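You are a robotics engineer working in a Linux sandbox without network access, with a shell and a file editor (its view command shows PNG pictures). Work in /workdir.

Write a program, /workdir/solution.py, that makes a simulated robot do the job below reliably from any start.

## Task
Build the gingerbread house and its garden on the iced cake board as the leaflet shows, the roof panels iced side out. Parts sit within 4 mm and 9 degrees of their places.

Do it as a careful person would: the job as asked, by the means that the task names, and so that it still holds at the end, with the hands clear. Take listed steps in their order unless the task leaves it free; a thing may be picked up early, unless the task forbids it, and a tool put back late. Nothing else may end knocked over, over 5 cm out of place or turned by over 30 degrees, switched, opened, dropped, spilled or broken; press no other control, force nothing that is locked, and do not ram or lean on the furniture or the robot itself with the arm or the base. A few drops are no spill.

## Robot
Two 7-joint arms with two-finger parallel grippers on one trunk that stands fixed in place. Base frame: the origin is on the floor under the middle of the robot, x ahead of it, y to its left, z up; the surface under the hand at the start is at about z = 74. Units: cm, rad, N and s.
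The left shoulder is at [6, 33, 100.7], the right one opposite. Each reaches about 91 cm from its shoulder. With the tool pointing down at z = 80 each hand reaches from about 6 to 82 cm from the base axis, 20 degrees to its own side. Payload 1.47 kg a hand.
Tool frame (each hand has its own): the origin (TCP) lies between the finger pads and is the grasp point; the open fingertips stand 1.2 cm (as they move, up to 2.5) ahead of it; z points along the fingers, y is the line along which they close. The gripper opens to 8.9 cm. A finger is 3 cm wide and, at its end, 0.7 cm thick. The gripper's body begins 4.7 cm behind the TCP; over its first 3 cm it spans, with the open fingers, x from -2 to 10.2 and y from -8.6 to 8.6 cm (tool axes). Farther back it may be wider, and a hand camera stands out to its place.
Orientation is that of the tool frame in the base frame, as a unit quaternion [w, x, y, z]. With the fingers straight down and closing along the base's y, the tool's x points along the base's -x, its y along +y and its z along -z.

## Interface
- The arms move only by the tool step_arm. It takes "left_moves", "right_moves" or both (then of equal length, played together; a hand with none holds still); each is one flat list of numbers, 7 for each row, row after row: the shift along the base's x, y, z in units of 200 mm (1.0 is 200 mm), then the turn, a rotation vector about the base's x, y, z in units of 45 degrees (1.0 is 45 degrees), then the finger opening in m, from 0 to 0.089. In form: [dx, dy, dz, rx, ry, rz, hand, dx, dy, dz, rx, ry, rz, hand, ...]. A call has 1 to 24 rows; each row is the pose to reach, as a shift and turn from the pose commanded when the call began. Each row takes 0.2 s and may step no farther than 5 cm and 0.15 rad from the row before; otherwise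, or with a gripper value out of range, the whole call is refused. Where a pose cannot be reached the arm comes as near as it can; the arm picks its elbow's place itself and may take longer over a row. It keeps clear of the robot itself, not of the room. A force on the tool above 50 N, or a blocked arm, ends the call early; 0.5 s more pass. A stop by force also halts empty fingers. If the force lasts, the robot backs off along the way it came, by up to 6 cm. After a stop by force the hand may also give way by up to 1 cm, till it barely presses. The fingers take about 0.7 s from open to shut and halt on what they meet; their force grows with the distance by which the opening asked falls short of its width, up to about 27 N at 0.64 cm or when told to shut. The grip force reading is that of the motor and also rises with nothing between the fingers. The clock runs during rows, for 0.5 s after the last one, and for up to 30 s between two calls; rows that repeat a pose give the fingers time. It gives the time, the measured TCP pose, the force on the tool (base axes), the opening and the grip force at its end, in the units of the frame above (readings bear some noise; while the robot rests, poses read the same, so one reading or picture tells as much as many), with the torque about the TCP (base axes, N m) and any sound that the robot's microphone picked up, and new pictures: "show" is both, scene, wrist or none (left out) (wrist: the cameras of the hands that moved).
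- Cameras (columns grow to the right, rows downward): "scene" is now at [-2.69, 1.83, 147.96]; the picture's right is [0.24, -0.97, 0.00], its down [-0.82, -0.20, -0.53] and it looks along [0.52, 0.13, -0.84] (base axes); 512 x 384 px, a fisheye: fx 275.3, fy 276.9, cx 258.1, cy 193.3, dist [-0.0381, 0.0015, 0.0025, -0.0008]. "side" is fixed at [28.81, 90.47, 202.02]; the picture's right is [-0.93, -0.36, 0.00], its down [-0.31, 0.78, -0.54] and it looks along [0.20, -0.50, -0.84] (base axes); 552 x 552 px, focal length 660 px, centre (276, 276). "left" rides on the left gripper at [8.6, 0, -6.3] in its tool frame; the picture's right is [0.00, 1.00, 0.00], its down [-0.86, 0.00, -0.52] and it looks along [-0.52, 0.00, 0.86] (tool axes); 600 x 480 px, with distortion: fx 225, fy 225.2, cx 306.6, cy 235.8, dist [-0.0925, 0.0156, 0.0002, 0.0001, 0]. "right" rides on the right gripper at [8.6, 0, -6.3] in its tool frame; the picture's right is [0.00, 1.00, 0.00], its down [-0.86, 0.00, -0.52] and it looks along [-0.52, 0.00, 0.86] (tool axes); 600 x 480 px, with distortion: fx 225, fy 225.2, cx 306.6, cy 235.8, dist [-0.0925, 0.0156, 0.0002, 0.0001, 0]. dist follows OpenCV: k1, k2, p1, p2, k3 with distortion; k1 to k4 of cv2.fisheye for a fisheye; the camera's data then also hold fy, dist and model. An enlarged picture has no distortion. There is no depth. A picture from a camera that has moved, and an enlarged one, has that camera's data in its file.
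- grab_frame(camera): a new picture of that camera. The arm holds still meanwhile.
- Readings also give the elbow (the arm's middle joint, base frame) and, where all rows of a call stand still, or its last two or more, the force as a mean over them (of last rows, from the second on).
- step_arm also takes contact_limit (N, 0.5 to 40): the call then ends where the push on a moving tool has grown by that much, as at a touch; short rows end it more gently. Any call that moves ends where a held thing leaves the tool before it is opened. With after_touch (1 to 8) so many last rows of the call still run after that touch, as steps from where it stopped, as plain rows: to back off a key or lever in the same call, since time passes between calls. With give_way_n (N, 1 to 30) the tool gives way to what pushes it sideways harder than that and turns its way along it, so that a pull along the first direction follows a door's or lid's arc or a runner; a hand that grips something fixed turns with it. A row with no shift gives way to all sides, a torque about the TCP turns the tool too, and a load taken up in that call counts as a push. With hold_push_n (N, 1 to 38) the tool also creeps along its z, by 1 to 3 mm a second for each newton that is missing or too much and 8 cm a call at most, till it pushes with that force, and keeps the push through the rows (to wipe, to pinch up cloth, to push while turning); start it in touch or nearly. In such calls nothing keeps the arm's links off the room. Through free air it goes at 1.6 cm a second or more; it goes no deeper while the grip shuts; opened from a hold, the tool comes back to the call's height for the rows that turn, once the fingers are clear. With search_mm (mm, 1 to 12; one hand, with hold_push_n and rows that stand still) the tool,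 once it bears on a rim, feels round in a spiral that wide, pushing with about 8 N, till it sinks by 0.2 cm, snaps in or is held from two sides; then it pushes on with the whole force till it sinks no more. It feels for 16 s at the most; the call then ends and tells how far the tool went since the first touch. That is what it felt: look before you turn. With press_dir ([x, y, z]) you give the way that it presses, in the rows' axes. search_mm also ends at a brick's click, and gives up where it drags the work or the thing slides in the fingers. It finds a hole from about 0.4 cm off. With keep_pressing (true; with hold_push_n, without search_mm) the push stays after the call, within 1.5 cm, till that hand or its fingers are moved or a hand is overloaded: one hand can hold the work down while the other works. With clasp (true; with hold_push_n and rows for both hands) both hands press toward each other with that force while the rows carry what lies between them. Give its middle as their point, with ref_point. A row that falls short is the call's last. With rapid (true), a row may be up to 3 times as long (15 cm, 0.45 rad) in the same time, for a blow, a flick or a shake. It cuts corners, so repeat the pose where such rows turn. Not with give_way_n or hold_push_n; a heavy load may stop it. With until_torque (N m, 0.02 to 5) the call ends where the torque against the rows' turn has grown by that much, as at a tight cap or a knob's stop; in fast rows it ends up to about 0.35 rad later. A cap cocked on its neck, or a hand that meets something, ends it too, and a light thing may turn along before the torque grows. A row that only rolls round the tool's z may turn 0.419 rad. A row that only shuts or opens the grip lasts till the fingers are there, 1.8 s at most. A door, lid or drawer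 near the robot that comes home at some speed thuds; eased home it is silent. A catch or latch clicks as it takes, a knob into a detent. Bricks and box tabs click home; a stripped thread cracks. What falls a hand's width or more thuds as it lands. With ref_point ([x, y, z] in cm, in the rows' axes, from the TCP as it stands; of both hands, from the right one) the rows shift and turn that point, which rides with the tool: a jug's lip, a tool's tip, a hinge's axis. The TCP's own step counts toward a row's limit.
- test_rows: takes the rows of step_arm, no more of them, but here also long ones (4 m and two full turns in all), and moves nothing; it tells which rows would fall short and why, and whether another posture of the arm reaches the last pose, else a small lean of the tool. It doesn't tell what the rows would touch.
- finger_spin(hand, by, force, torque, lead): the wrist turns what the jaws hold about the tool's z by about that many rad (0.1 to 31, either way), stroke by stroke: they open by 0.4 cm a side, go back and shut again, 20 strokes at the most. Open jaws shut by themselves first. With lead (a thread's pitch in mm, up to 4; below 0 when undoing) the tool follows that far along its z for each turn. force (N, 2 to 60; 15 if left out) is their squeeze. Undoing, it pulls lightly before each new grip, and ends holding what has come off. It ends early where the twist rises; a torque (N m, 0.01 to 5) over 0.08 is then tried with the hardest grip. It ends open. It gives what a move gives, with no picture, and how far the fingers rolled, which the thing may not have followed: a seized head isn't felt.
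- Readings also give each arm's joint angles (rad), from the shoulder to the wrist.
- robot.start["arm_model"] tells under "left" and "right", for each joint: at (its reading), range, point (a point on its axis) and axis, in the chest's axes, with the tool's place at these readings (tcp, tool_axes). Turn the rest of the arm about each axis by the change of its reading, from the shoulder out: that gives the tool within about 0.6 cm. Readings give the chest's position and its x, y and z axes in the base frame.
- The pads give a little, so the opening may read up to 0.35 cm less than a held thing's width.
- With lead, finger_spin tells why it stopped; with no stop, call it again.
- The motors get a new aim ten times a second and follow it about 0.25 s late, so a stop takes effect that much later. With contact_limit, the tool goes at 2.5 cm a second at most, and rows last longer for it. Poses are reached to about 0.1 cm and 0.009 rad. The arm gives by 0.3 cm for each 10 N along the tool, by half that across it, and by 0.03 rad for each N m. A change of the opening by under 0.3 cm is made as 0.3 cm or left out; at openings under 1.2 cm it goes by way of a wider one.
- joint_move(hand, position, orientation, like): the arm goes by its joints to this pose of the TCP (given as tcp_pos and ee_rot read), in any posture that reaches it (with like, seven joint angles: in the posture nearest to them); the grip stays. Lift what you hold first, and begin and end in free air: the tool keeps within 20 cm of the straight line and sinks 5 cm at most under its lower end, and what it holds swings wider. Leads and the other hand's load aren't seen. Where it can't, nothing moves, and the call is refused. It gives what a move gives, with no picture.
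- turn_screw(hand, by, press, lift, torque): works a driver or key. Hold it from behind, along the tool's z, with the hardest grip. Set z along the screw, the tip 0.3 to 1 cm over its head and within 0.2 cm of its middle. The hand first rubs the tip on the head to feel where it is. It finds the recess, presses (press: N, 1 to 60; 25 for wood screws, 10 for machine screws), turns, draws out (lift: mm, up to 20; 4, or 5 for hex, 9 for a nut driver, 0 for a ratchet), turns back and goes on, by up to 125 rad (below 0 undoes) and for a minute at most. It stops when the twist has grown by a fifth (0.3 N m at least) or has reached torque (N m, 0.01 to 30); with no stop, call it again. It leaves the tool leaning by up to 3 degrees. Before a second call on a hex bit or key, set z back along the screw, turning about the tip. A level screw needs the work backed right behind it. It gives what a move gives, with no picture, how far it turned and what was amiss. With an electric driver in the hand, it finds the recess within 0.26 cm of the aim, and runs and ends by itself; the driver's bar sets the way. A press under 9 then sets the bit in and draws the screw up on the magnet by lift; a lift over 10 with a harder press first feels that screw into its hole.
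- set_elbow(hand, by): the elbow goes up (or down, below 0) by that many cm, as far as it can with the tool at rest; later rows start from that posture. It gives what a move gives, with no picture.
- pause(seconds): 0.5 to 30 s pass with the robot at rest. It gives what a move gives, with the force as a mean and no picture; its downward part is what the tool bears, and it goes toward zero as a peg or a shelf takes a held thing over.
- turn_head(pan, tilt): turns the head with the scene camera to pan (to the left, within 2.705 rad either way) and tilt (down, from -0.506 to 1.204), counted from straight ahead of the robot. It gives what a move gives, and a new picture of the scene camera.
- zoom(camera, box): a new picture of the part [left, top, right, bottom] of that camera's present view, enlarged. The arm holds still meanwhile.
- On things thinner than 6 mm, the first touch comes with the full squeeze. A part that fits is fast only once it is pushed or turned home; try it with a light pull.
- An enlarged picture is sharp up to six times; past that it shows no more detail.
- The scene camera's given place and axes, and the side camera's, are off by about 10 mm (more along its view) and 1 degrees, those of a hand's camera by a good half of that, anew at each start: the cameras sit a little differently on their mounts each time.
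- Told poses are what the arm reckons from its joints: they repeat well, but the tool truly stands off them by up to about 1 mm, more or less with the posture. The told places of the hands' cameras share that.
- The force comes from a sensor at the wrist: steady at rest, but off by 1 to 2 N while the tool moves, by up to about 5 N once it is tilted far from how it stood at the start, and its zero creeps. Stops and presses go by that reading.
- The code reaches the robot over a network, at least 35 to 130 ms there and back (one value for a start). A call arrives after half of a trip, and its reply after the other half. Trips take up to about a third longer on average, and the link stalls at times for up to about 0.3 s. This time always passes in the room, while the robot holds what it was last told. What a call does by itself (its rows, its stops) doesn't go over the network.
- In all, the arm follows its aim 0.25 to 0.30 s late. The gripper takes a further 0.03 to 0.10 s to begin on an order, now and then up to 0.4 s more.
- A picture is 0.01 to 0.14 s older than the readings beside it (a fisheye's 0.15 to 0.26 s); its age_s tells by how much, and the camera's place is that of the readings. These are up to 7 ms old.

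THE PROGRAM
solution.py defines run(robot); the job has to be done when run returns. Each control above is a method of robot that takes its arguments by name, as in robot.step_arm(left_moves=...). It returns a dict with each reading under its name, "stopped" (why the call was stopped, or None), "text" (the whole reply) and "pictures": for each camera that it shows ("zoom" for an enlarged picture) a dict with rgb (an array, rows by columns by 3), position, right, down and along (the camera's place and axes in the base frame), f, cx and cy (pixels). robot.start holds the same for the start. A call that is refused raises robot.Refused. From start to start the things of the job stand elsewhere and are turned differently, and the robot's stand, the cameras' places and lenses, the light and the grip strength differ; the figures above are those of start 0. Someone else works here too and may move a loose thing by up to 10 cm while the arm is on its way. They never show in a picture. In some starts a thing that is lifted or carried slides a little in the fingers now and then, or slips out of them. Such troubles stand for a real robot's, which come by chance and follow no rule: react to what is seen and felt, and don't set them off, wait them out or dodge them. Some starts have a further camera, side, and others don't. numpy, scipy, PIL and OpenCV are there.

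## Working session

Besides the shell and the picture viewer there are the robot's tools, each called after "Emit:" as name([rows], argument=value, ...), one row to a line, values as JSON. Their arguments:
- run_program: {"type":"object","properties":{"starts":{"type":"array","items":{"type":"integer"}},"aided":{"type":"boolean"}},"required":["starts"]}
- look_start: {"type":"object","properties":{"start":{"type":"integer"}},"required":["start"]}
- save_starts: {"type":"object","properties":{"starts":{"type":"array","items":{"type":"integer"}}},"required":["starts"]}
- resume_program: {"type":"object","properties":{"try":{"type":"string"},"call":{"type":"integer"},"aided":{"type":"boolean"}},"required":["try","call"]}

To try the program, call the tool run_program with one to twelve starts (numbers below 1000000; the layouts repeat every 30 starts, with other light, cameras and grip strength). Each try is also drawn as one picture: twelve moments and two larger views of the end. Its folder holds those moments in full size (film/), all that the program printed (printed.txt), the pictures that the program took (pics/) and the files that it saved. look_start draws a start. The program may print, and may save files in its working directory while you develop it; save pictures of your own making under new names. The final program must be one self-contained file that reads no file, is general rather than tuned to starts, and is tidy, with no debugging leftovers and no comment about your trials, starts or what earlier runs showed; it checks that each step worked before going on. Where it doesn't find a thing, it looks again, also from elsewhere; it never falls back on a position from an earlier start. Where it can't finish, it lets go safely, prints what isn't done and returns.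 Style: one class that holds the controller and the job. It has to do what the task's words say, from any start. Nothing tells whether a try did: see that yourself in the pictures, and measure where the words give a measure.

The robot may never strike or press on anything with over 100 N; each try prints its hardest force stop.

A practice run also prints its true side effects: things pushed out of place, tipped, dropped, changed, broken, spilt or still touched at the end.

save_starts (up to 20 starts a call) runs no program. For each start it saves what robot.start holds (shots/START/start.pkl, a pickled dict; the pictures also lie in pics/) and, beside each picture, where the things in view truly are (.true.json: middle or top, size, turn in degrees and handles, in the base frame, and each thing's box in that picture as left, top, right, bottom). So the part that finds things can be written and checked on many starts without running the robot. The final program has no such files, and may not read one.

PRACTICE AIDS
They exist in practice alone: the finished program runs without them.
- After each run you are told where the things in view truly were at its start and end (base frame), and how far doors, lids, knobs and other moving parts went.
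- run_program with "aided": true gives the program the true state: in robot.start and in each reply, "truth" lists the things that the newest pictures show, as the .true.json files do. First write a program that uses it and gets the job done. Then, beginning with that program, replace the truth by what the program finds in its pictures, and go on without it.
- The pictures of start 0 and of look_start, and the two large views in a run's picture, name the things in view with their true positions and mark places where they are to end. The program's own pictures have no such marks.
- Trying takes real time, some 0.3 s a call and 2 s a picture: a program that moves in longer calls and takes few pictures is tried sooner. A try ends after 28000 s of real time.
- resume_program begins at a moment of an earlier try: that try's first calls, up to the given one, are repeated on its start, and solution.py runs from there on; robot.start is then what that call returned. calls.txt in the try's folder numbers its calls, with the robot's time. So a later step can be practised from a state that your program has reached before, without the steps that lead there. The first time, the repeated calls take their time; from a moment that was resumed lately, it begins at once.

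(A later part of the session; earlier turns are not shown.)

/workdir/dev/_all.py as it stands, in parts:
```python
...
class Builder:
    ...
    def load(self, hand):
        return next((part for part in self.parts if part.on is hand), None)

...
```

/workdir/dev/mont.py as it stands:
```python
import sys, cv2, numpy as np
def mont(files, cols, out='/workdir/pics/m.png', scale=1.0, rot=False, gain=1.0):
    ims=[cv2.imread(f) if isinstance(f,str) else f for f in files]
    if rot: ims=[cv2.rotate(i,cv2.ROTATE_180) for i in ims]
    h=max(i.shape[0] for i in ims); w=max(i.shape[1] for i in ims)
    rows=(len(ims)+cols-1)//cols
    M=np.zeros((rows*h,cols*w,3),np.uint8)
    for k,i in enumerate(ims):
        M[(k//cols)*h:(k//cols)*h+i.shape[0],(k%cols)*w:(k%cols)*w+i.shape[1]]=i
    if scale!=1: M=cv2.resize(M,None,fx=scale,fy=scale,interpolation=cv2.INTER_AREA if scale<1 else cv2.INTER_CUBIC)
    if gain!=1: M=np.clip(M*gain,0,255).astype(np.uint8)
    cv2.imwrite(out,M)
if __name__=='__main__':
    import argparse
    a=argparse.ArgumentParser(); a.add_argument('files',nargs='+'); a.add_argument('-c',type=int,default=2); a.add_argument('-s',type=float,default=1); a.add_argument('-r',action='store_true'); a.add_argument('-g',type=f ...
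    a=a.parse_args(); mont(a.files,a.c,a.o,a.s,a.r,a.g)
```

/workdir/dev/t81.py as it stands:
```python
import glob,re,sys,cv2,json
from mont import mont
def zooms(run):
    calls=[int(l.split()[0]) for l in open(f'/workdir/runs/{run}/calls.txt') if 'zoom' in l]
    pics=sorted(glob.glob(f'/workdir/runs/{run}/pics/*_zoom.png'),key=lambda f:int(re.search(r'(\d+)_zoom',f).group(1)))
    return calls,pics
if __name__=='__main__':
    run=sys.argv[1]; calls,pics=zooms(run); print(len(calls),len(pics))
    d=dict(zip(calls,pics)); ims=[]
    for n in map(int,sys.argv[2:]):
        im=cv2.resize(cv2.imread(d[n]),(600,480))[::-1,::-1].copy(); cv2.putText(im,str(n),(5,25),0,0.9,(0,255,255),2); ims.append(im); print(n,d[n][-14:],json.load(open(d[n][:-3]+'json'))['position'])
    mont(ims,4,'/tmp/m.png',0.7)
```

Emit:
run_program(starts=[63,64,65,66,67,68,69,70,71,72,73,74])

```text
start 63: the program ran to its end; ended at 1752 s after 723 calls; force stops 0; side effects: none; picture: runs/053_start63/film.png
truly, at the start (base frame, cm): iced cake board middle [69.1, 16.5, 75.0], turned 0.0 degrees; gingerbread wall middle [57.9, 61.0, 78.2], turned -112.0 degrees; gingerbread gable middle [72.2, 48.4, 80.9], turned -112.0 degrees; gingerbread roof panel middle [61.1, 52.9, 79.2], turned -112.0 degrees; tree foot middle [62.4, -13.7, 77.5], turned -75.0 degrees; tree top middle [67.7, -12.2, 78.8], turned -75.0 degrees; gingerbread man middle [57.1, -15.1, 78.1], turned -75.0 degrees; gingerbread fence middle [51.6, -16.1, 76.6], turned -75.0 degrees; gingerbread wall middle [53.1, 49.1, 78.2], turned -112.0 degrees; gingerbread gable middle [77.3, 46.4, 80.9], turned -112.0 degrees; gingerbread roof panel middle [66.5, 50.7, 79.2], turned -112.0 degrees; tree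 foot middle [65.0, -23.3, 77.5], turned -75.0 degrees; tree top middle [70.3, -21.9, 78.8], turned -75.0 degrees; gingerbread man middle [59.7, -24.7, 78.1], turned -75.0 degrees; gingerbread fence middle [54.5, -26.7, 76.6], turned -75.0 degrees; candy stick middle [65.1, 40.0, 76.3], turned -22.0 degrees
truly, at the end (base frame, cm): iced cake board middle [68.3, 15.9, 75.0], turned 0.0 degrees; gingerbread wall middle [63.7, 20.4, 78.6], turned 91.0 degrees; gingerbread gable middle [68.2, 24.0, 81.3], turned -179.0 degrees; gingerbread roof panel middle [65.0, 20.3, 84.4], turned -89.0 degrees; tree foot middle [57.2, 20.3, 77.9], turned -90.0 degrees; tree top middle [57.1, 20.3, 79.2], turned 0.0 degrees; gingerbread man middle [61.3, 11.5, 78.5], turned 0.0 degrees; gingerbread fence middle [59.0, 6.7, 77.0], turned 0.0 degrees; gingerbread wall middle [72.7, 20.4, 78.6], turned 91.0 degrees; gingerbread gable middle [68.3, 16.8, 81.3], turned -179.0 degrees; gingerbread roof panel middle [71.5, 20.5, 84.4], turned 91.0 degrees; tree foot middle [79.3, 20.4, 77.9], turned -90.0 degrees; tree top middle [79.3, 20.4, 79.2], turned -1.0 degrees; gingerbread man middle [75.2, 11.4, 78.5], turned 0.0 degrees; gingerbread fence middle [77.4, 6.7, 77.0], turned 0.0 degrees; candy stick middle [68.3, 20.3, 87.8], turned -89.0 degrees
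Setback: the tree top has slipped out of the fingers.
Setback: the man did not go into its place.
The house and its garden are built.

start 64: the program ran to its end; ended at 1610 s after 650 calls; force stops 0; side effects: none; picture: runs/053_start64/film.png
truly, at the start (base frame, cm): iced cake board middle [66.1, -0.3, 75.0], turned -85.0 degrees; gingerbread wall middle [44.0, 38.6, 78.2], turned -96.0 degrees; gingerbread gable middle [61.3, 30.4, 80.9], turned -96.0 degrees; gingerbread roof panel middle [49.4, 31.6, 79.2], turned -96.0 degrees; tree foot middle [64.4, -26.5, 77.5], turned -88.0 degrees; tree top middle [69.9, -26.3, 78.8], turned -88.0 degrees; gingerbread man middle [58.9, -26.7, 78.1], turned -88.0 degrees; gingerbread fence middle [53.4, -26.4, 76.6], turned -88.0 degrees; gingerbread wall middle [42.8, 25.8, 78.2], turned -96.0 degrees; gingerbread gable middle [66.8, 29.9, 80.9], turned -96.0 degrees; gingerbread roof panel middle [55.1, 31.0, 79.2], turned -96.0 degrees; tree foot middle [64.8, -36.5, 77.5], turned -88.0 degrees; tree top middle [70.3, -36.3, 78.8], turned -88.0 degrees; gingerbread man middle [59.3, -36.7, 78.1], turned -88.0 degrees; gingerbread fence middle [53.8, -37.4, 76.6], turned -88.0 degrees; candy stick middle [56.8, 20.4, 76.3], turned -6.0 degrees
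truly, at the end (base frame, cm): iced cake board middle [65.6, -0.4, 75.0], turned -86.0 degrees; gingerbread wall middle [69.7, 4.4, 78.6], turned -176.0 degrees; gingerbread gable middle [73.6, 0.1, 81.3], turned -86.0 degrees; gingerbread roof panel middle [69.8, 3.1, 84.4], turned -176.0 degrees; tree foot middle [69.3, 10.8, 77.9], turned 4.0 degrees; tree top middle [69.3, 10.8, 79.2], turned -86.0 degrees; gingerbread man middle [60.6, 6.3, 78.5], turned -86.0 degrees; gingerbread fence middle [55.7, 8.2, 77.0], turned -86.0 degrees; gingerbread wall middle [70.3, -4.6, 78.6], turned -176.0 degrees; gingerbread gable middle [66.3, -0.4, 81.3], turned -86.0 degrees; gingerbread roof panel middle [70.3, -3.4, 84.4], turned 4.0 degrees; tree foot middle [70.8, -11.0, 77.9], turned 4.0 degrees; tree top middle [70.9, -11.0, 79.2], turned -86.0 degrees; gingerbread man middle [61.6, -7.7, 78.5], turned -87.0 degrees; gingerbread fence middle [57.0, -10.2, 77.0], turned -87.0 degrees; candy stick middle [70.0, -0.1, 87.8], turned 4.0 degrees
Setback: the orange gumdrop is not to be found.
The house and its garden are built.

start 65: the program ran to its end; ended at 1470 s after 605 calls; force stops 0; side effects: none; picture: runs/053_start65/film.png
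truly, at the start (base frame, cm): iced cake board middle [48.6, 10.5, 75.0], turned -18.0 degrees; gingerbread wall middle [58.3, 47.2, 78.2], turned -87.0 degrees; gingerbread gable middle [76.5, 41.7, 80.9], turned -87.0 degrees; gingerbread roof panel middle [64.6, 41.1, 79.2], turned -87.0 degrees; tree foot middle [71.0, -16.0, 77.5], turned -90.0 degrees; tree top middle [76.5, -16.0, 78.8], turned -90.0 degrees; gingerbread man middle [65.5, -16.0, 78.1], turned -90.0 degrees; gingerbread fence middle [60.0, -15.5, 76.6], turned -90.0 degrees; gingerbread wall middle [58.9, 34.4, 78.2], turned -87.0 degrees; gingerbread gable middle [82.0, 41.9, 80.9], turned -87.0 degrees; gingerbread roof panel middle [70.4, 41.4, 79.2], turned -87.0 degrees; tree foot middle [71.0, -26.0, 77.5], turned -90.0 degrees; tree top middle [76.5, -26.0, 78.8], turned -90.0 degrees; gingerbread man middle [65.5, -26.0, 78.1], turned -90.0 degrees; gingerbread fence middle [60.0, -26.5, 76.6], turned -90.0 degrees; candy stick middle [73.6, 31.1, 76.3], turned 3.0 degrees
truly, at the end (base frame, cm): iced cake board middle [48.6, 10.4, 75.0], turned -18.0 degrees; gingerbread wall middle [45.6, 16.0, 78.6], turned 72.0 degrees; gingerbread gable middle [51.0, 18.1, 81.3], turned -18.0 degrees; gingerbread roof panel middle [46.9, 15.7, 84.4], turned -108.0 degrees; tree foot middle [39.5, 18.0, 77.9], turned -108.0 degrees; tree top middle [39.5, 18.0, 79.2], turned -18.0 degrees; gingerbread man middle [40.6, 8.2, 78.5], turned 162.0 degrees; gingerbread fence middle [37.1, 4.5, 77.0], turned -18.0 degrees; gingerbread wall middle [54.2, 13.3, 78.6], turned 72.0 degrees; gingerbread gable middle [48.9, 11.2, 81.3], turned 163.0 degrees; gingerbread roof panel middle [53.0, 13.6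, 84.4], turned 72.0 degrees; tree foot middle [60.4, 11.5, 77.9], turned -107.0 degrees; tree top middle [60.4, 11.5, 79.2], turned 163.0 degrees; gingerbread man middle [53.9, 4.0, 78.5], turned 163.0 degrees; gingerbread fence middle [54.7, -1.1, 77.0], turned -18.0 degrees; candy stick middle [50.0, 14.7, 87.8], turned 72.0 degrees
The house and its garden are built.

start 66: the program ran to its end; ended at 2034 s after 824 calls; force stops 0; side effects: none; picture: runs/053_start66/film.png
truly, at the start (base frame, cm): iced cake board middle [64.5, 1.3, 75.0], turned 176.0 degrees; gingerbread wall middle [62.6, 44.9, 78.2], turned -91.0 degrees; gingerbread gable middle [80.5, 38.2, 80.9], turned -91.0 degrees; gingerbread roof panel middle [68.5, 38.4, 79.2], turned -91.0 degrees; tree foot middle [72.3, -26.3, 77.5], turned -100.0 degrees; tree top middle [77.7, -27.3, 78.8], turned -100.0 degrees; gingerbread man middle [66.8, -25.4, 78.1], turned -100.0 degrees; gingerbread fence middle [61.5, -23.9, 76.6], turned -100.0 degrees; gingerbread wall middle [62.4, 32.1, 78.2], turned -91.0 degrees; gingerbread gable middle [86.0, 38.1, 80.9], turned -91.0 degrees; gingerbread roof panel middle [74.3, 38.3, 79.2], turned -91.0 degrees; tree foot middle [70.5, -36.2, 77.5], turned -100.0 degrees; tree top middle [76.0, -37.1, 78.8], turned -100.0 degrees; gingerbread man middle [65.1, -35.2, 78.1], turned -100.0 degrees; gingerbread fence middle [59.6, -34.8, 76.6], turned -100.0 degrees; candy stick middle [76.8, 27.8, 76.3], turned -1.0 degrees
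truly, at the end (base frame, cm): iced cake board middle [56.7, 1.4, 75.0], turned 172.0 degrees; gingerbread wall middle [60.5, -3.6, 78.6], turned -98.0 degrees; gingerbread gable middle [55.4, -6.5, 81.3], turned -8.0 degrees; gingerbread roof panel middle [59.1, -3.5, 84.4], turned 82.0 degrees; tree foot middle [66.9, -4.6, 77.9], turned -98.0 degrees; tree top middle [76.6, -13.8, 74.3], turned 14.0 degrees; gingerbread man middle [60.8, -25.3, 78.1], turned -99.0 degrees; gingerbread fence middle [55.4, -24.0, 76.6], turned -99.0 degrees; gingerbread wall middle [51.5, -2.3, 78.6], turned -98.0 degrees; gingerbread gable middle [56.4, 0.6, 81.3], turned 172.0 degrees; gingerbread roof panel middle [52.7, -2.5, 84.4], turned -98.0 degrees; tree foot middle [45.1, -1.4, 77.9], turned -98.0 degrees; tree top middle [70.1, -36.9, 78.8], turned -99.0 degrees; gingerbread man middle [59.2, -35.2, 78.1], turned -99.0 degrees; gingerbread fence middle [53.7, -34.9, 76.6], turned -99.0 degrees; candy stick middle [56.0, -2.7, 87.8], turned -98.0 degrees
Setback: the wall did not go into its place.
Setback: the wall did not go into its place.
Setback: the wall did not go into its place.
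Setback: the gable did not go into its place.
Setback: the gable did not go into its place.
Setback: the tree top has slipped out of the fingers.
Setback: no way to take the tree top.
Setback: no way to take the tree top.
Setback: no way to take the tree top.
Setback: no way to take the tree top.
Setback: no way to take the tree top.
Setback: no way to take the tree top.
Setback: no way to take the tree top.
Setback: no way to take the tree top.
Setback: no way to take the tree top.
Setback: no way to take the tree top.
Setback: no way to take the tree top.
Gave up: no way to take the tree top.
Not done: tree top, tree top, yellow gumdrop, red gumdrop, purple gumdrop, orange gumdrop, fence, fence, man, man.

start 67: the program ran to its end; ended at 1474 s after 613 calls; force stops 0; side effects: none; picture: runs/053_start67/film.png
truly, at the start (base frame, cm): iced cake board middle [62.7, 19.0, 75.0], turned -178.0 degrees; gingerbread wall middle [49.9, 61.0, 78.2], turned -113.0 degrees; gingerbread gable middle [63.9, 48.0, 80.9], turned -113.0 degrees; gingerbread roof panel middle [52.9, 52.7, 79.2], turned -113.0 degrees; tree foot middle [71.9, -4.3, 77.5], turned -84.0 degrees; tree top middle [77.4, -3.7, 78.8], turned -84.0 degrees; gingerbread man middle [66.5, -4.9, 78.1], turned -84.0 degrees; gingerbread fence middle [61.0, -5.1, 76.6], turned -84.0 degrees; gingerbread wall middle [44.8, 49.2, 78.2], turned -113.0 degrees; gingerbread gable middle [68.9, 45.8, 80.9], turned -113.0 degrees; gingerbread roof panel middle [58.2, 50.4, 79.2], turned -113.0 degrees; tree foot middle [73.1, -14.3, 77.5], turned -84.0 degrees; tree top middle [78.5, -13.6, 78.8], turned -84.0 degrees; gingerbread man middle [67.6, -14.9, 78.1], turned -84.0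 degrees; gingerbread fence middle [62.2, -16.0, 76.6], turned -84.0 degrees; candy stick middle [56.5, 39.8, 76.3], turned -23.0 degrees
truly, at the end (base frame, cm): iced cake board middle [62.1, 18.8, 75.0], turned -179.0 degrees; gingerbread wall middle [66.7, 14.4, 78.6], turned 91.0 degrees; gingerbread gable middle [62.2, 10.7, 81.3], turned -179.0 degrees; gingerbread roof panel middle [65.4, 14.3, 84.4], turned 91.0 degrees; tree foot middle [73.2, 14.5, 77.9], turned -89.0 degrees; tree top middle [73.2, 14.4, 79.2], turned -179.0 degrees; gingerbread man middle [69.0, 23.4, 78.5], turned 1.0 degrees; gingerbread fence middle [71.1, 28.1, 77.0], turned 1.0 degrees; gingerbread wall middle [57.7, 14.2, 78.6], turned 91.0 degrees; gingerbread gable middle [62.1, 17.9, 81.3], turned -179.0 degrees; gingerbread roof panel middle [58.9, 14.3, 84.4], turned -89.0 degrees; tree foot middle [51.2, 14.1, 77.9], turned -89.0 degrees; tree top middle [51.2, 14.1, 79.2], turned 1.0 degrees; gingerbread man middle [55.0, 23.2, 78.5], turned 2.0 degrees; gingerbread fence middle [52.8, 27.7, 77.0], turned 2.0 degrees; candy stick middle [62.1, 14.2, 87.8], turned -89.0 degrees
Setback: the wall did not go into its place.
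The house and its garden are built.

start 68: the program ran to its end; ended at 1854 s after 751 calls; force stops 0; side effects: none; picture: runs/053_start68/film.png
truly, at the start (base frame, cm): iced cake board middle [61.9, 8.4, 75.0], turned -7.0 degrees; gingerbread wall middle [57.3, 53.0, 78.2], turned -103.0 degrees; gingerbread gable middle [73.4, 42.7, 80.9], turned -103.0 degrees; gingerbread roof panel middle [61.7, 45.4, 79.2], turned -103.0 degrees; tree foot middle [72.6, -19.3, 77.5], turned -99.0 degrees; tree top middle [78.1, -20.1, 78.8], turned -99.0 degrees; gingerbread man middle [67.2, -18.5, 78.1], turned -99.0 degrees; gingerbread fence middle [61.8, -17.2, 76.6], turned -99.0 degrees; gingerbread wall middle [54.4, 40.6, 78.2], turned -103.0 degrees; gingerbread gable middle [78.7, 41.4, 80.9], turned -103.0 degrees; gingerbread roof panel middle [67.3, 44.1, 79.2], turned -103.0 degrees; tree foot middle [71.1, -29.2, 77.5], turned -99.0 degrees; tree top middle [76.6, -30.0, 78.8], turned -99.0 degrees; gingerbread man middle [65.7, -28.4, 78.1], turned -99.0 degrees; gingerbread fence middle [60.2, -28.0, 76.6], turned -99.0 degrees; candy stick middle [67.6, 33.4, 76.3], turned -13.0 degrees
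truly, at the end (base frame, cm): iced cake board middle [61.6, 8.0, 75.0], turned -7.0 degrees; gingerbread wall middle [57.7, 12.9, 78.6], turned 83.0 degrees; gingerbread gable middle [62.6, 16.0, 81.3], turned 173.0 degrees; gingerbread roof panel middle [59.0, 12.9, 84.4], turned -97.0 degrees; tree foot middle [51.3, 13.8, 77.9], turned -97.0 degrees; tree top middle [51.4, 13.8, 79.2], turned -7.0 degrees; gingerbread man middle [54.2, 4.4, 78.5], turned -7.0 degrees; gingerbread fence middle [51.4, 0.0, 77.0], turned -7.0 degrees; gingerbread wall middle [66.7, 11.8, 78.6], turned 83.0 degrees; gingerbread gable middle [61.8, 8.7, 81.3], turned 173.0 degrees; gingerbread roof panel middle [65.4, 11.8, 84.4], turned 83.0 degrees; tree foot middle [73.1, 11.1, 77.9], turned -97.0 degrees; tree top middle [73.1, 11.1, 79.2], turned 173.0 degrees; gingerbread man middle [68.0, 2.7, 78.5], turned -7.0 degrees; gingerbread fence middle [69.7, -2.2, 77.0], turned -7.0 degrees; candy stick middle [62.2, 12.4, 87.8], turned -97.0 degrees
Setback: the wall has slipped out of the fingers.
Setback: the wall did not go into its place.
Setback: the wall did not go into its place.
Setback: the fence did not go into its place.
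Setback: the man did not go into its place.
The house and its garden are built.

start 69: the program ran to its end; ended at 1436 s after 608 calls; force stops 0; side effects: none; picture: runs/053_start69/film.png
truly, at the start (base frame, cm): iced cake board middle [56.9, 10.9, 75.0], turned -9.0 degrees; gingerbread wall middle [56.0, 50.3, 78.2], turned -82.0 degrees; gingerbread gable middle [74.8, 46.4, 80.9], turned -82.0 degrees; gingerbread roof panel middle [62.9, 44.7, 79.2], turned -82.0 degrees; tree foot middle [73.1, -20.8, 77.5], turned -96.0 degrees; tree top middle [78.6, -21.4, 78.8], turned -96.0 degrees; gingerbread man middle [67.6, -20.2, 78.1], turned -96.0 degrees; gingerbread fence middle [62.2, -19.1, 76.6], turned -96.0 degrees; gingerbread wall middle [57.8, 37.6, 78.2], turned -82.0 degrees; gingerbread gable middle [80.2, 47.1, 80.9], turned -82.0 degrees; gingerbread roof panel middle [68.6, 45.5, 79.2], turned -82.0 degrees; tree foot middle [72.0, -30.7, 77.5], turned -96.0 degrees; tree top middle [77.5, -31.3, 78.8], turned -96.0 degrees; gingerbread man middle [66.5, -30.1, 78.1], turned -96.0 degrees; gingerbread fence middle [61.0, -30.0, 76.6], turned -96.0 degrees; candy stick middle [72.7, 35.6, 76.3], turned 8.0 degrees
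truly, at the end (base frame, cm): iced cake board middle [56.1, 11.4, 75.0], turned -8.0 degrees; gingerbread wall middle [52.3, 16.5, 78.6], turned 82.0 degrees; gingerbread gable middle [57.3, 19.4, 81.3], turned -8.0 degrees; gingerbread roof panel middle [53.5, 16.2, 84.4], turned -98.0 degrees; tree foot middle [45.8, 17.4, 77.9], turned -98.0 degrees; tree top middle [45.8, 17.4, 79.2], turned -8.0 degrees; gingerbread man middle [48.6, 7.9, 78.5], turned -8.0 degrees; gingerbread fence middle [45.8, 3.6, 77.0], turned -8.0 degrees; gingerbread wall middle [61.2, 15.2, 78.6], turned 82.0 degrees; gingerbread gable middle [56.3, 12.2, 81.3], turned 172.0 degrees; gingerbread roof panel middle [60.0, 15.4, 84.4], turned 82.0 degrees; tree foot middle [67.5, 14.4, 77.9], turned -98.0 degrees; tree top middle [67.5, 14.4, 79.2], turned 172.0 degrees; gingerbread man middle [62.4, 6.0, 78.5], turned -8.0 degrees; gingerbread fence middle [64.0, 1.1, 77.0], turned -8.0 degrees; candy stick middle [56.8, 15.7, 87.8], turned 82.0 degrees
The house and its garden are built.

start 70: the program ran to its end; ended at 1508 s after 605 calls; force stops 0; side effects: none; picture: runs/053_start70/film.png
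truly, at the start (base frame, cm): iced cake board middle [66.4, 2.0, 75.0], turned 13.0 degrees; gingerbread wall middle [54.1, 46.0, 78.2], turned -110.0 degrees; gingerbread gable middle [68.8, 33.8, 80.9], turned -110.0 degrees; gingerbread roof panel middle [57.6, 37.9, 79.2], turned -110.0 degrees; tree foot middle [73.3, -29.1, 77.5], turned -90.0 degrees; tree top middle [78.8, -29.1, 78.8], turned -90.0 degrees; gingerbread man middle [67.8, -29.1, 78.1], turned -90.0 degrees; gingerbread fence middle [62.3, -28.6, 76.6], turned -90.0 degrees; gingerbread wall middle [49.7, 34.0, 78.2], turned -110.0 degrees; gingerbread gable middle [74.0, 31.9, 80.9], turned -110.0 degrees; gingerbread roof panel middle [63.0, 36.0, 79.2], turned -110.0 degrees; tree foot middle [73.3, -39.1, 77.5], turned -90.0 degrees; tree top middle [78.8, -39.1, 78.8], turned -90.0 degrees; gingerbread man middle [67.8, -39.1, 78.1], turned -90.0 degrees; gingerbread fence middle [62.3, -39.6, 76.6], turned -90.0 degrees; candy stick middle [62.0, 25.2, 76.3], turned -20.0 degrees
truly, at the end (base frame, cm): iced cake board middle [65.7, 2.2, 75.0], turned 14.0 degrees; gingerbread wall middle [60.2, 5.5, 78.6], turned 104.0 degrees; gingerbread gable middle [63.7, 10.1, 81.3], turned -166.0 degrees; gingerbread roof panel middle [61.4, 5.8, 84.4], turned -76.0 degrees; tree foot middle [53.8, 3.9, 77.9], turned -76.0 degrees; tree top middle [53.8, 3.9, 79.2], turned 14.0 degrees; gingerbread man middle [60.0, -3.9, 78.5], turned 14.0 degrees; gingerbread fence middle [59.1, -8.9, 77.0], turned -166.0 degrees; gingerbread wall middle [68.9, 7.7, 78.6], turned -76.0 degrees; gingerbread gable middle [65.4, 3.1, 81.3], turned -166.0 degrees; gingerbread roof panel middle [67.7,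 7.5, 84.4], turned 104.0 degrees; tree foot middle [75.2, 9.2, 77.9], turned 104.0 degrees; tree top middle [75.1, 9.2, 79.2], turned 14.0 degrees; gingerbread man middle [73.6, -0.4, 78.5], turned 14.0 degrees; gingerbread fence middle [76.8, -4.4, 77.0], turned 14.0 degrees; candy stick middle [64.6, 6.6, 87.8], turned -76.0 degrees
Setback: the tree top does not sit in its place.
The house and its garden are built.

start 71: the program ran to its end; ended at 1521 s after 643 calls; force stops 0; side effects: none; picture: runs/053_start71/film.png
truly, at the start (base frame, cm): iced cake board middle [64.6, 13.3, 75.0], turned -80.0 degrees; gingerbread wall middle [48.4, 54.0, 78.2], turned -80.0 degrees; gingerbread gable middle [67.2, 50.8, 80.9], turned -80.0 degrees; gingerbread roof panel middle [55.4, 48.7, 79.2], turned -80.0 degrees; tree foot middle [75.3, -16.7, 77.5], turned -102.0 degrees; tree top middle [80.7, -17.8, 78.8], turned -102.0 degrees; gingerbread man middle [69.9, -15.6, 78.1], turned -102.0 degrees; gingerbread fence middle [64.6, -13.9, 76.6], turned -102.0 degrees; gingerbread wall middle [50.6, 41.4, 78.2], turned -80.0 degrees; gingerbread gable middle [72.7, 51.8, 80.9], turned -80.0 degrees; gingerbread roof panel middle [61.1, 49.8, 79.2], turned -80.0 degrees; tree foot middle [73.2, -26.5, 77.5], turned -102.0 degrees; tree top middle [78.6, -27.6, 78.8], turned -102.0 degrees; gingerbread man middle [67.8, -25.3, 78.1], turned -102.0 degrees; gingerbread fence middle [62.4, -24.7, 76.6], turned -102.0 degrees; candy stick middle [65.6, 40.0, 76.3], turned 10.0 degrees
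truly, at the end (base frame, cm): iced cake board middle [63.9, 13.3, 75.0], turned -79.0 degrees; gingerbread wall middle [67.5, 18.5, 78.6], turned -169.0 degrees; gingerbread gable middle [71.8, 14.7, 81.3], turned -80.0 degrees; gingerbread roof panel middle [67.7, 17.3, 84.4], turned -170.0 degrees; tree foot middle [66.3, 24.9, 77.9], turned -169.0 degrees; tree top middle [66.4, 24.9, 79.2], turned -80.0 degrees; gingerbread man middle [58.2, 19.4, 78.5], turned -79.0 degrees; gingerbread fence middle [53.2, 20.7, 77.0], turned -80.0 degrees; gingerbread wall middle [69.1, 9.6, 78.6], turned -169.0 degrees; gingerbread gable middle [64.7, 13.4, 81.3], turned -80.0 degrees; gingerbread roof panel middle [68.9, 10.8, 84.4], turned 10.0 degrees; tree foot middle [70.4, 3.3, 77.9], turned 10.0 degrees; tree top middle [70.4, 3.3, 79.2], turned -79.0 degrees; gingerbread man middle [60.8, 5.7, 78.5], turned -80.0 degrees; gingerbread fence middle [56.6, 2.5, 77.0], turned -79.0 degrees; candy stick middle [68.3, 14.0, 87.8], turned 10.0 degrees
The house and its garden are built.

start 72: the program ran to its end; ended at 1798 s after 739 calls; force stops 0; side effects: none; picture: runs/053_start72/film.png
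truly, at the start (base frame, cm): iced cake board middle [53.0, 9.8, 75.0], turned 174.0 degrees; gingerbread wall middle [50.2, 52.6, 78.2], turned -109.0 degrees; gingerbread gable middle [65.0, 40.6, 80.9], turned -109.0 degrees; gingerbread roof panel middle [53.7, 44.5, 79.2], turned -109.0 degrees; tree foot middle [70.6, -18.6, 77.5], turned -85.0 degrees; tree top middle [76.1, -18.2, 78.8], turned -85.0 degrees; gingerbread man middle [65.1, -19.1, 78.1], turned -85.0 degrees; gingerbread fence middle [59.6, -19.0, 76.6], turned -85.0 degrees; gingerbread wall middle [45.9, 40.5, 78.2], turned -109.0 degrees; gingerbread gable middle [70.2, 38.7, 80.9], turned -109.0 degrees; gingerbread roof panel middle [59.2, 42.6, 79.2], turned -109.0 degrees; tree foot middle [71.4, -28.6, 77.5], turned -85.0 degrees; tree top middle [76.9, -28.1, 78.8], turned -85.0 degrees; gingerbread man middle [66.0, -29.0, 78.1], turned -85.0 degrees; gingerbread fence middle [60.5, -30.0, 76.6], turned -85.0 degrees; candy stick middle [58.3, 31.9, 76.3], turned -19.0 degrees
truly, at the end (base frame, cm): iced cake board middle [52.4, 9.2, 75.0], turned 171.0 degrees; gingerbread wall middle [56.2, 4.1, 78.6], turned 81.0 degrees; gingerbread gable middle [51.3, 1.2, 81.3], turned 171.0 degrees; gingerbread roof panel middle [55.1, 4.3, 84.4], turned 81.0 degrees; tree foot middle [62.6, 3.2, 77.9], turned -99.0 degrees; tree top middle [62.5, 3.2, 79.2], turned 171.0 degrees; gingerbread man middle [65.0, -19.2, 78.1], turned -85.0 degrees; gingerbread fence middle [59.5, -19.2, 76.6], turned -85.0 degrees; gingerbread wall middle [47.3, 5.5, 78.6], turned -99.0 degrees; gingerbread gable middle [52.4, 8.3, 81.3], turned 171.0 degrees; gingerbread roof panel middle [48.6,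 5.2, 84.4], turned -99.0 degrees; tree foot middle [41.0, 6.5, 77.9], turned -99.0 degrees; tree top middle [65.4, -23.3, 75.9], turned -65.0 degrees; gingerbread man middle [65.8, -29.2, 78.1], turned -85.0 degrees; gingerbread fence middle [60.4, -30.1, 76.6], turned -85.0 degrees; candy stick middle [51.9, 4.9, 87.8], turned -99.0 degrees
Setback: the gable did not go into its place.
Setback: the tree top has slipped out of the fingers.
Setback: no way to take the tree top.
Setback: no way to take the tree top.
Setback: no way to take the tree top.
Setback: no way to take the tree top.
Setback: no way to take the tree top.
Setback: no way to take the tree top.
Setback: no way to take the tree top.
Setback: no way to take the tree top.
Setback: no way to take the tree top.
Setback: no way to take the tree top.
Setback: no way to take the tree top.
Gave up: no way to take the tree top.
Not done: tree top, yellow gumdrop, red gumdrop, purple gumdrop, orange gumdrop, fence, fence, man, man.

start 73: the program ran to its end; ended at 1447 s after 585 calls; force stops 0; side effects: none; picture: runs/053_start73/film.png
truly, at the start (base frame, cm): iced cake board middle [50.6, 4.5, 75.0], turned -1.0 degrees; gingerbread wall middle [54.7, 39.0, 78.2], turned -71.0 degrees; gingerbread gable middle [73.8, 38.9, 80.9], turned -71.0 degrees; gingerbread roof panel middle [62.4, 34.9, 79.2], turned -71.0 degrees; tree foot middle [71.0, -21.0, 77.5], turned -90.0 degrees; tree top middle [76.5, -21.0, 78.8], turned -90.0 degrees; gingerbread man middle [65.5, -21.0, 78.1], turned -90.0 degrees; gingerbread fence middle [60.0, -20.5, 76.6], turned -90.0 degrees; gingerbread wall middle [58.9, 26.9, 78.2], turned -71.0 degrees; gingerbread gable middle [79.0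, 40.7, 80.9], turned -71.0 degrees; gingerbread roof panel middle [67.9, 36.8, 79.2], turned -71.0 degrees; tree foot middle [71.0, -31.0, 77.5], turned -90.0 degrees; tree top middle [76.5, -31.0, 78.8], turned -90.0 degrees; gingerbread man middle [65.5, -31.0, 78.1], turned -90.0 degrees; gingerbread fence middle [60.0, -31.5, 76.6], turned -90.0 degrees; candy stick middle [73.9, 27.9, 76.3], turned 19.0 degrees
truly, at the end (base frame, cm): iced cake board middle [51.2, 4.3, 75.0], turned -2.0 degrees; gingerbread wall middle [46.9, 8.9, 78.6], turned -92.0 degrees; gingerbread gable middle [51.4, 12.3, 81.3], turned -2.0 degrees; gingerbread roof panel middle [48.0, 8.9, 84.4], turned -92.0 degrees; tree foot middle [40.4, 9.2, 77.9], turned -92.0 degrees; tree top middle [40.5, 9.3, 79.2], turned 178.0 degrees; gingerbread man middle [44.1, 0.1, 78.5], turned -2.0 degrees; gingerbread fence middle [41.7, -4.5, 77.0], turned -2.0 degrees; gingerbread wall middle [55.9, 8.6, 78.6], turned -92.0 degrees; gingerbread gable middle [51.2, 5.2, 81.3], turned 178.0 degrees; gingerbread roof panel middle [54.6, 8.6, 84.4], turned 88.0 degrees; tree foot middle [62.3, 8.5, 77.9], turned -92.0 degrees; tree top middle [62.4, 8.5, 79.2], turned -2.0 degrees; gingerbread man middle [58.0, -0.5, 78.5], turned -2.0 degrees; gingerbread fence middle [60.1, -5.1, 77.0], turned -2.0 degrees; candy stick middle [51.3, 8.8, 87.8], turned -92.0 degrees
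The house and its garden are built.

start 74: the program ran to its end; ended at 1666 s after 702 calls; force stops 0; side effects: none; picture: runs/053_start74/film.png
truly, at the start (base frame, cm): iced cake board middle [62.4, 0.8, 75.0], turned -93.0 degrees; gingerbread wall middle [47.6, 41.3, 78.2], turned -96.0 degrees; gingerbread gable middle [64.8, 33.0, 80.9], turned -96.0 degrees; gingerbread roof panel middle [52.9, 34.3, 79.2], turned -96.0 degrees; tree foot middle [71.0, -26.0, 77.5], turned -90.0 degrees; tree top middle [76.5, -26.0, 78.8], turned -90.0 degrees; gingerbread man middle [65.5, -26.0, 78.1], turned -90.0 degrees; gingerbread fence middle [60.0, -25.5, 76.6], turned -90.0 degrees; gingerbread wall middle [46.3, 28.5, 78.2], turned -96.0 degrees; gingerbread gable middle [70.3, 32.5, 80.9], turned -96.0 degrees; gingerbread roof panel middle [58.7, 33.7, 79.2], turned -96.0 degrees; tree foot middle [71.0, -36.0, 77.5], turned -90.0 degrees; tree top middle [76.5, -36.0, 78.8], turned -90.0 degrees; gingerbread man middle [65.5, -36.0, 78.1], turned -90.0 degrees; gingerbread fence middle [60.0, -36.5, 76.6], turned -90.0 degrees; candy stick middle [60.3, 23.0, 76.3], turned -6.0 degrees
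truly, at the end (base frame, cm): iced cake board middle [61.8, 1.1, 75.0], turned -91.0 degrees; gingerbread wall middle [66.3, 5.4, 78.6], turned 179.0 degrees; gingerbread gable middle [69.8, 0.8, 81.3], turned -91.0 degrees; gingerbread roof panel middle [66.2, 4.1, 84.4], turned 179.0 degrees; tree foot middle [66.6, 12.0, 77.9], turned -1.0 degrees; tree top middle [66.6, 11.9, 79.2], turned -91.0 degrees; gingerbread man middle [57.5, 8.2, 78.5], turned -91.0 degrees; gingerbread fence middle [52.9, 10.5, 77.0], turned -91.0 degrees; gingerbread wall middle [66.1, -3.5, 78.6], turned 179.0 degrees; gingerbread gable middle [62.6, 1.0, 81.3], turned -91.0 degrees; gingerbread roof panel middle [66.1, -2.4, 84.4], turned -1.0 degrees; tree foot middle [66.0, -10.0, 77.9], turned -1.0 degrees; tree top middle [66.1, -9.9, 79.2], turned -91.0 degrees; gingerbread man middle [57.1, -5.9, 78.5], turned 88.0 degrees; gingerbread fence middle [52.4, -7.8, 77.0], turned -92.0 degrees; candy stick middle [66.2, 0.9, 87.8], turned -1.0 degrees
The house and its garden are built.
```

```bash
cd /workdir/dev && python - <<'E'
from t81 import *
import numpy as np
ims=[]
for run in ('053_start66','053_start72'):
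    calls,pics=zooms(run); T={int(l.split()[0]):l.split()[1] for l in open(f'/workdir/runs/{run}/calls.txt')}
    print(run,len(calls),len(pics))
    fs=[(c,p,json.load(open(p[:-3]+'json'))) for c,p in zip(calls,pics)]
    print(' '.join(f"{c}:{j['f']:.0f}@{j['position'][0]:.0f},{j['position'][1]:.0f},{j['position'][2]:.0f}" for c,p,j in fs[-135:]))
    for c,p,j in fs[-40:-16:3]:
        im=cv2.resize(cv2.imread(p),(600,480))[::-1,::-1].copy(); cv2.putText(im,str(c),(5,25),0,0.9,(0,255,255),2); ims.append(im)
mont(ims,4,'/tmp/m.png',0.65)
E
```

```text
053_start66 154 154
78:195@49,38,91 81:195@68,-17,91 91:195@62,-17,91 95:195@49,35,94 103:195@51,-12,94 120:363@33,-3,90 124:286@44,-20,100 127:368@32,-39,90 133:522@36,-29,93 140:195@51,-12,94 157:297@39,2,90 160:307@38,-18,100 163:298@29,-36,90 169:522@30,-24,93 176:195@51,-12,94 184:195@51,-13,94 186:195@49,22,94 194:195@42,-12,94 213:372@29,0,90 216:291@42,-18,100 219:362@32,-36,90 224:531@35,-25,93 232:195@42,-11,94 242:195@41,-12,94 244:195@67,28,99 252:195@55,-8,102 262:195@55,-8,99 265:195@73,45,99 273:195@55,-1,102 288:360@38,40,94 291:294@53,19,107 294:317@39,-6,94 297:518@55,19,98 304:195@56,-1,102 319:359@38,40,94 322:294@53,19,107 325:318@39,-7,94 329:521@56,19,98 336:195@56,-1,102 346:195@56,-1,99 349:358@45,42,96 351:195@55,46,97 360:195@42,-11,100 370:195@42,-12,100 372:242@48,-2,100 374:385@50,33,96 376:195@61,28,97 384:195@49,-12,100 393:195@50,-12,102 395:223@41,-1,100 397:195@72,26,92 405:195@46,-12,104 414:195@46,-12,104 416:319@38,5,109 420:195@67,-18,93 427:195@58,4,93 436:195@58,4,93 438:195@66,-28,93 446:195@36,6,93 454:195@36,6,93 456:195@73,-18,96 465:195@72,-17,112 468:323@72,2,89 471:345@73,-15,98 474:372@68,-29,89 478:372@62,-5,89 481:291@74,-15,98 484:373@69,-29,89 487:195@47,10,91 497:195@46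,13,91 500:373@62,-5,89 503:395@80,-16,98 506:372@69,-29,89 509:195@46,13,91 519:195@46,10,91 522:373@62,-5,89 525:392@80,-16,98 528:372@68,-29,89 531:195@46,10,91 541:195@46,13,91 544:373@62,-5,89 547:397@80,-16,98 550:372@69,-29,89 553:195@46,12,91 563:195@46,9,91 566:372@62,-5,89 569:395@80,-16,98 572:373@69,-29,89 575:195@46,10,91 585:195@46,13,91 589:373@62,-5,89 592:395@80,-16,98 595:373@69,-29,89 598:195@45,12,91 608:195@48,11,91 611:374@62,-5,89 614:395@81,-16,98 617:372@69,-29,89 622:195@68,8,91 632:195@65,8,91 636:404@74,3,89 639:346@74,-12,98 642:375@60,-18,89 645:195@46,11,91 655:195@46,14,91 658:406@74,3,89 661:346@74,-12,98 664:377@60,-17,89 667:195@46,14,91 677:195@47,11,91 680:408@74,3,89 683:346@74,-12,98 686:376@60,-17,89 689:195@47,11,91 699:195@45,14,91 701:195@46,14,91 711:195@46,11,91 713:195@45,12,91 723:195@47,11,91 725:195@46,11,91 735:195@45,12,91 737:195@46,12,91 747:195@46,10,91 749:195@46,10,91 759:195@46,12,91 761:195@46,12,91 771:195@46,10,91 773:195@46,10,91 783:195@46,13,91 785:195@46,12,91 795:195@47,10,91 798:195@55,46,91 809:195@69,47,91 812:195@65,8,91 822:195@76,8,91
053_start72 150 150
46:258@61,-26,100 50:487@57,5,82 53:454@62,-8,88 56:1107@62,-15,90 70:195@49,13,91 80:195@44,9,91 82:195@65,-11,91 92:195@59,-12,91 95:195@53,61,94 104:195@52,-8,94 115:195@52,-8,94 118:195@43,32,94 126:195@43,-7,94 136:195@43,-7,94 140:195@68,48,99 148:195@56,-3,102 162:312@49,20,92 163:195@49,20,92 166:301@56,-2,102 167:195@56,-2,102 170:373@41,-16,92 171:195@41,-16,92 174:374@56,16,92 175:195@56,16,92 179:366@31,-14,92 180:195@31,-14,92 183:301@41,-2,102 184:195@41,-2,102 189:350@28,1,94 192:277@41,-21,107 195:281@25,-45,94 200:459@44,-27,98 208:195@56,-3,102 219:195@56,-3,99 221:195@73,47,99 229:195@57,4,102 240:195@57,4,100 243:362@46,52,96 245:195@57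,53,97 254:195@44,-7,100 264:195@43,-7,100 266:244@49,2,100 270:343@51,50,96 272:195@62,51,97 280:195@52,9,100 288:195@53,9,100 290:238@42,3,100 293:195@66,29,92 301:195@47,-8,104 310:195@47,-8,104 312:390@44,4,112 316:195@64,-11,93 323:195@60,8,93 331:195@60,9,93 333:195@65,-21,93 341:195@38,11,93 351:195@38,11,93 353:195@70,-11,96 361:195@67,-1,98 370:195@67,-0,96 373:195@70,-21,96 383:195@66,-15,111 386:335@58,-7,90 389:378@64,-24,99 392:332@63,-41,90 396:517@42,-11,93 399:353@68,-12,94 401:374@61,-27,99 405:195@68,13,91 415:195@65,11,91 420:382@46,-13,90 423:398@63,-25,99 425:336@63,-41,90 429:195@66,12,91 439:195@62,12,91 443:382@46,-13,90 446:397@63,-26,99 448:338@63,-41,90 452:195@63,12,91 462:195@66,12,91 466:382@46,-13,90 469:394@63,-26,99 471:337@63,-41,90 474:195@46,13,91 484:195@44,16,91 487:384@46,-14,90 490:392@63,-26,99 492:335@63,-41,90 495:195@45,16,91 505:195@46,13,91 508:382@46,-13,90 511:394@63,-26,99 513:337@63,-41,90 516:195@46,13,91 526:195@44,17,91 529:382@46,-13,90 532:394@63,-26,99 534:337@63,-41,90 537:195@44,16,91 547:195@46,13,91 550:384@46,-13,90 553:394@63,-26,99 555:336@63,-41,90 558:195@45,14,91 568:195@44,17,91 571:382@46,-14,90 574:394@63,-25,99 576:335@63,-41,90 579:195@44,16,91 589:195@46,13,91 592:382@46,-13,90 595:397@63,-25,99 597:333@63,-41,90 600:195@46,13,91 610:195@44,16,91 612:195@44,16,91 622:195@46,14,91 624:195@45,14,91 634:195@44,16,91 636:195@44,16,91 646:195@46,14,91 648:195@45,14,91 658:195@44,16,91 660:195@45,15,91 670:195@46,13,91 675:195@65,12,91 685:195@63,11,91 687:195@63,11,91 697:195@66,11,91 699:195@65,11,91 709:195@68,12,91 714:195@60,-21,91 724:195@65,-20,91 728:195@67,12,91 738:195@73,16,91
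```

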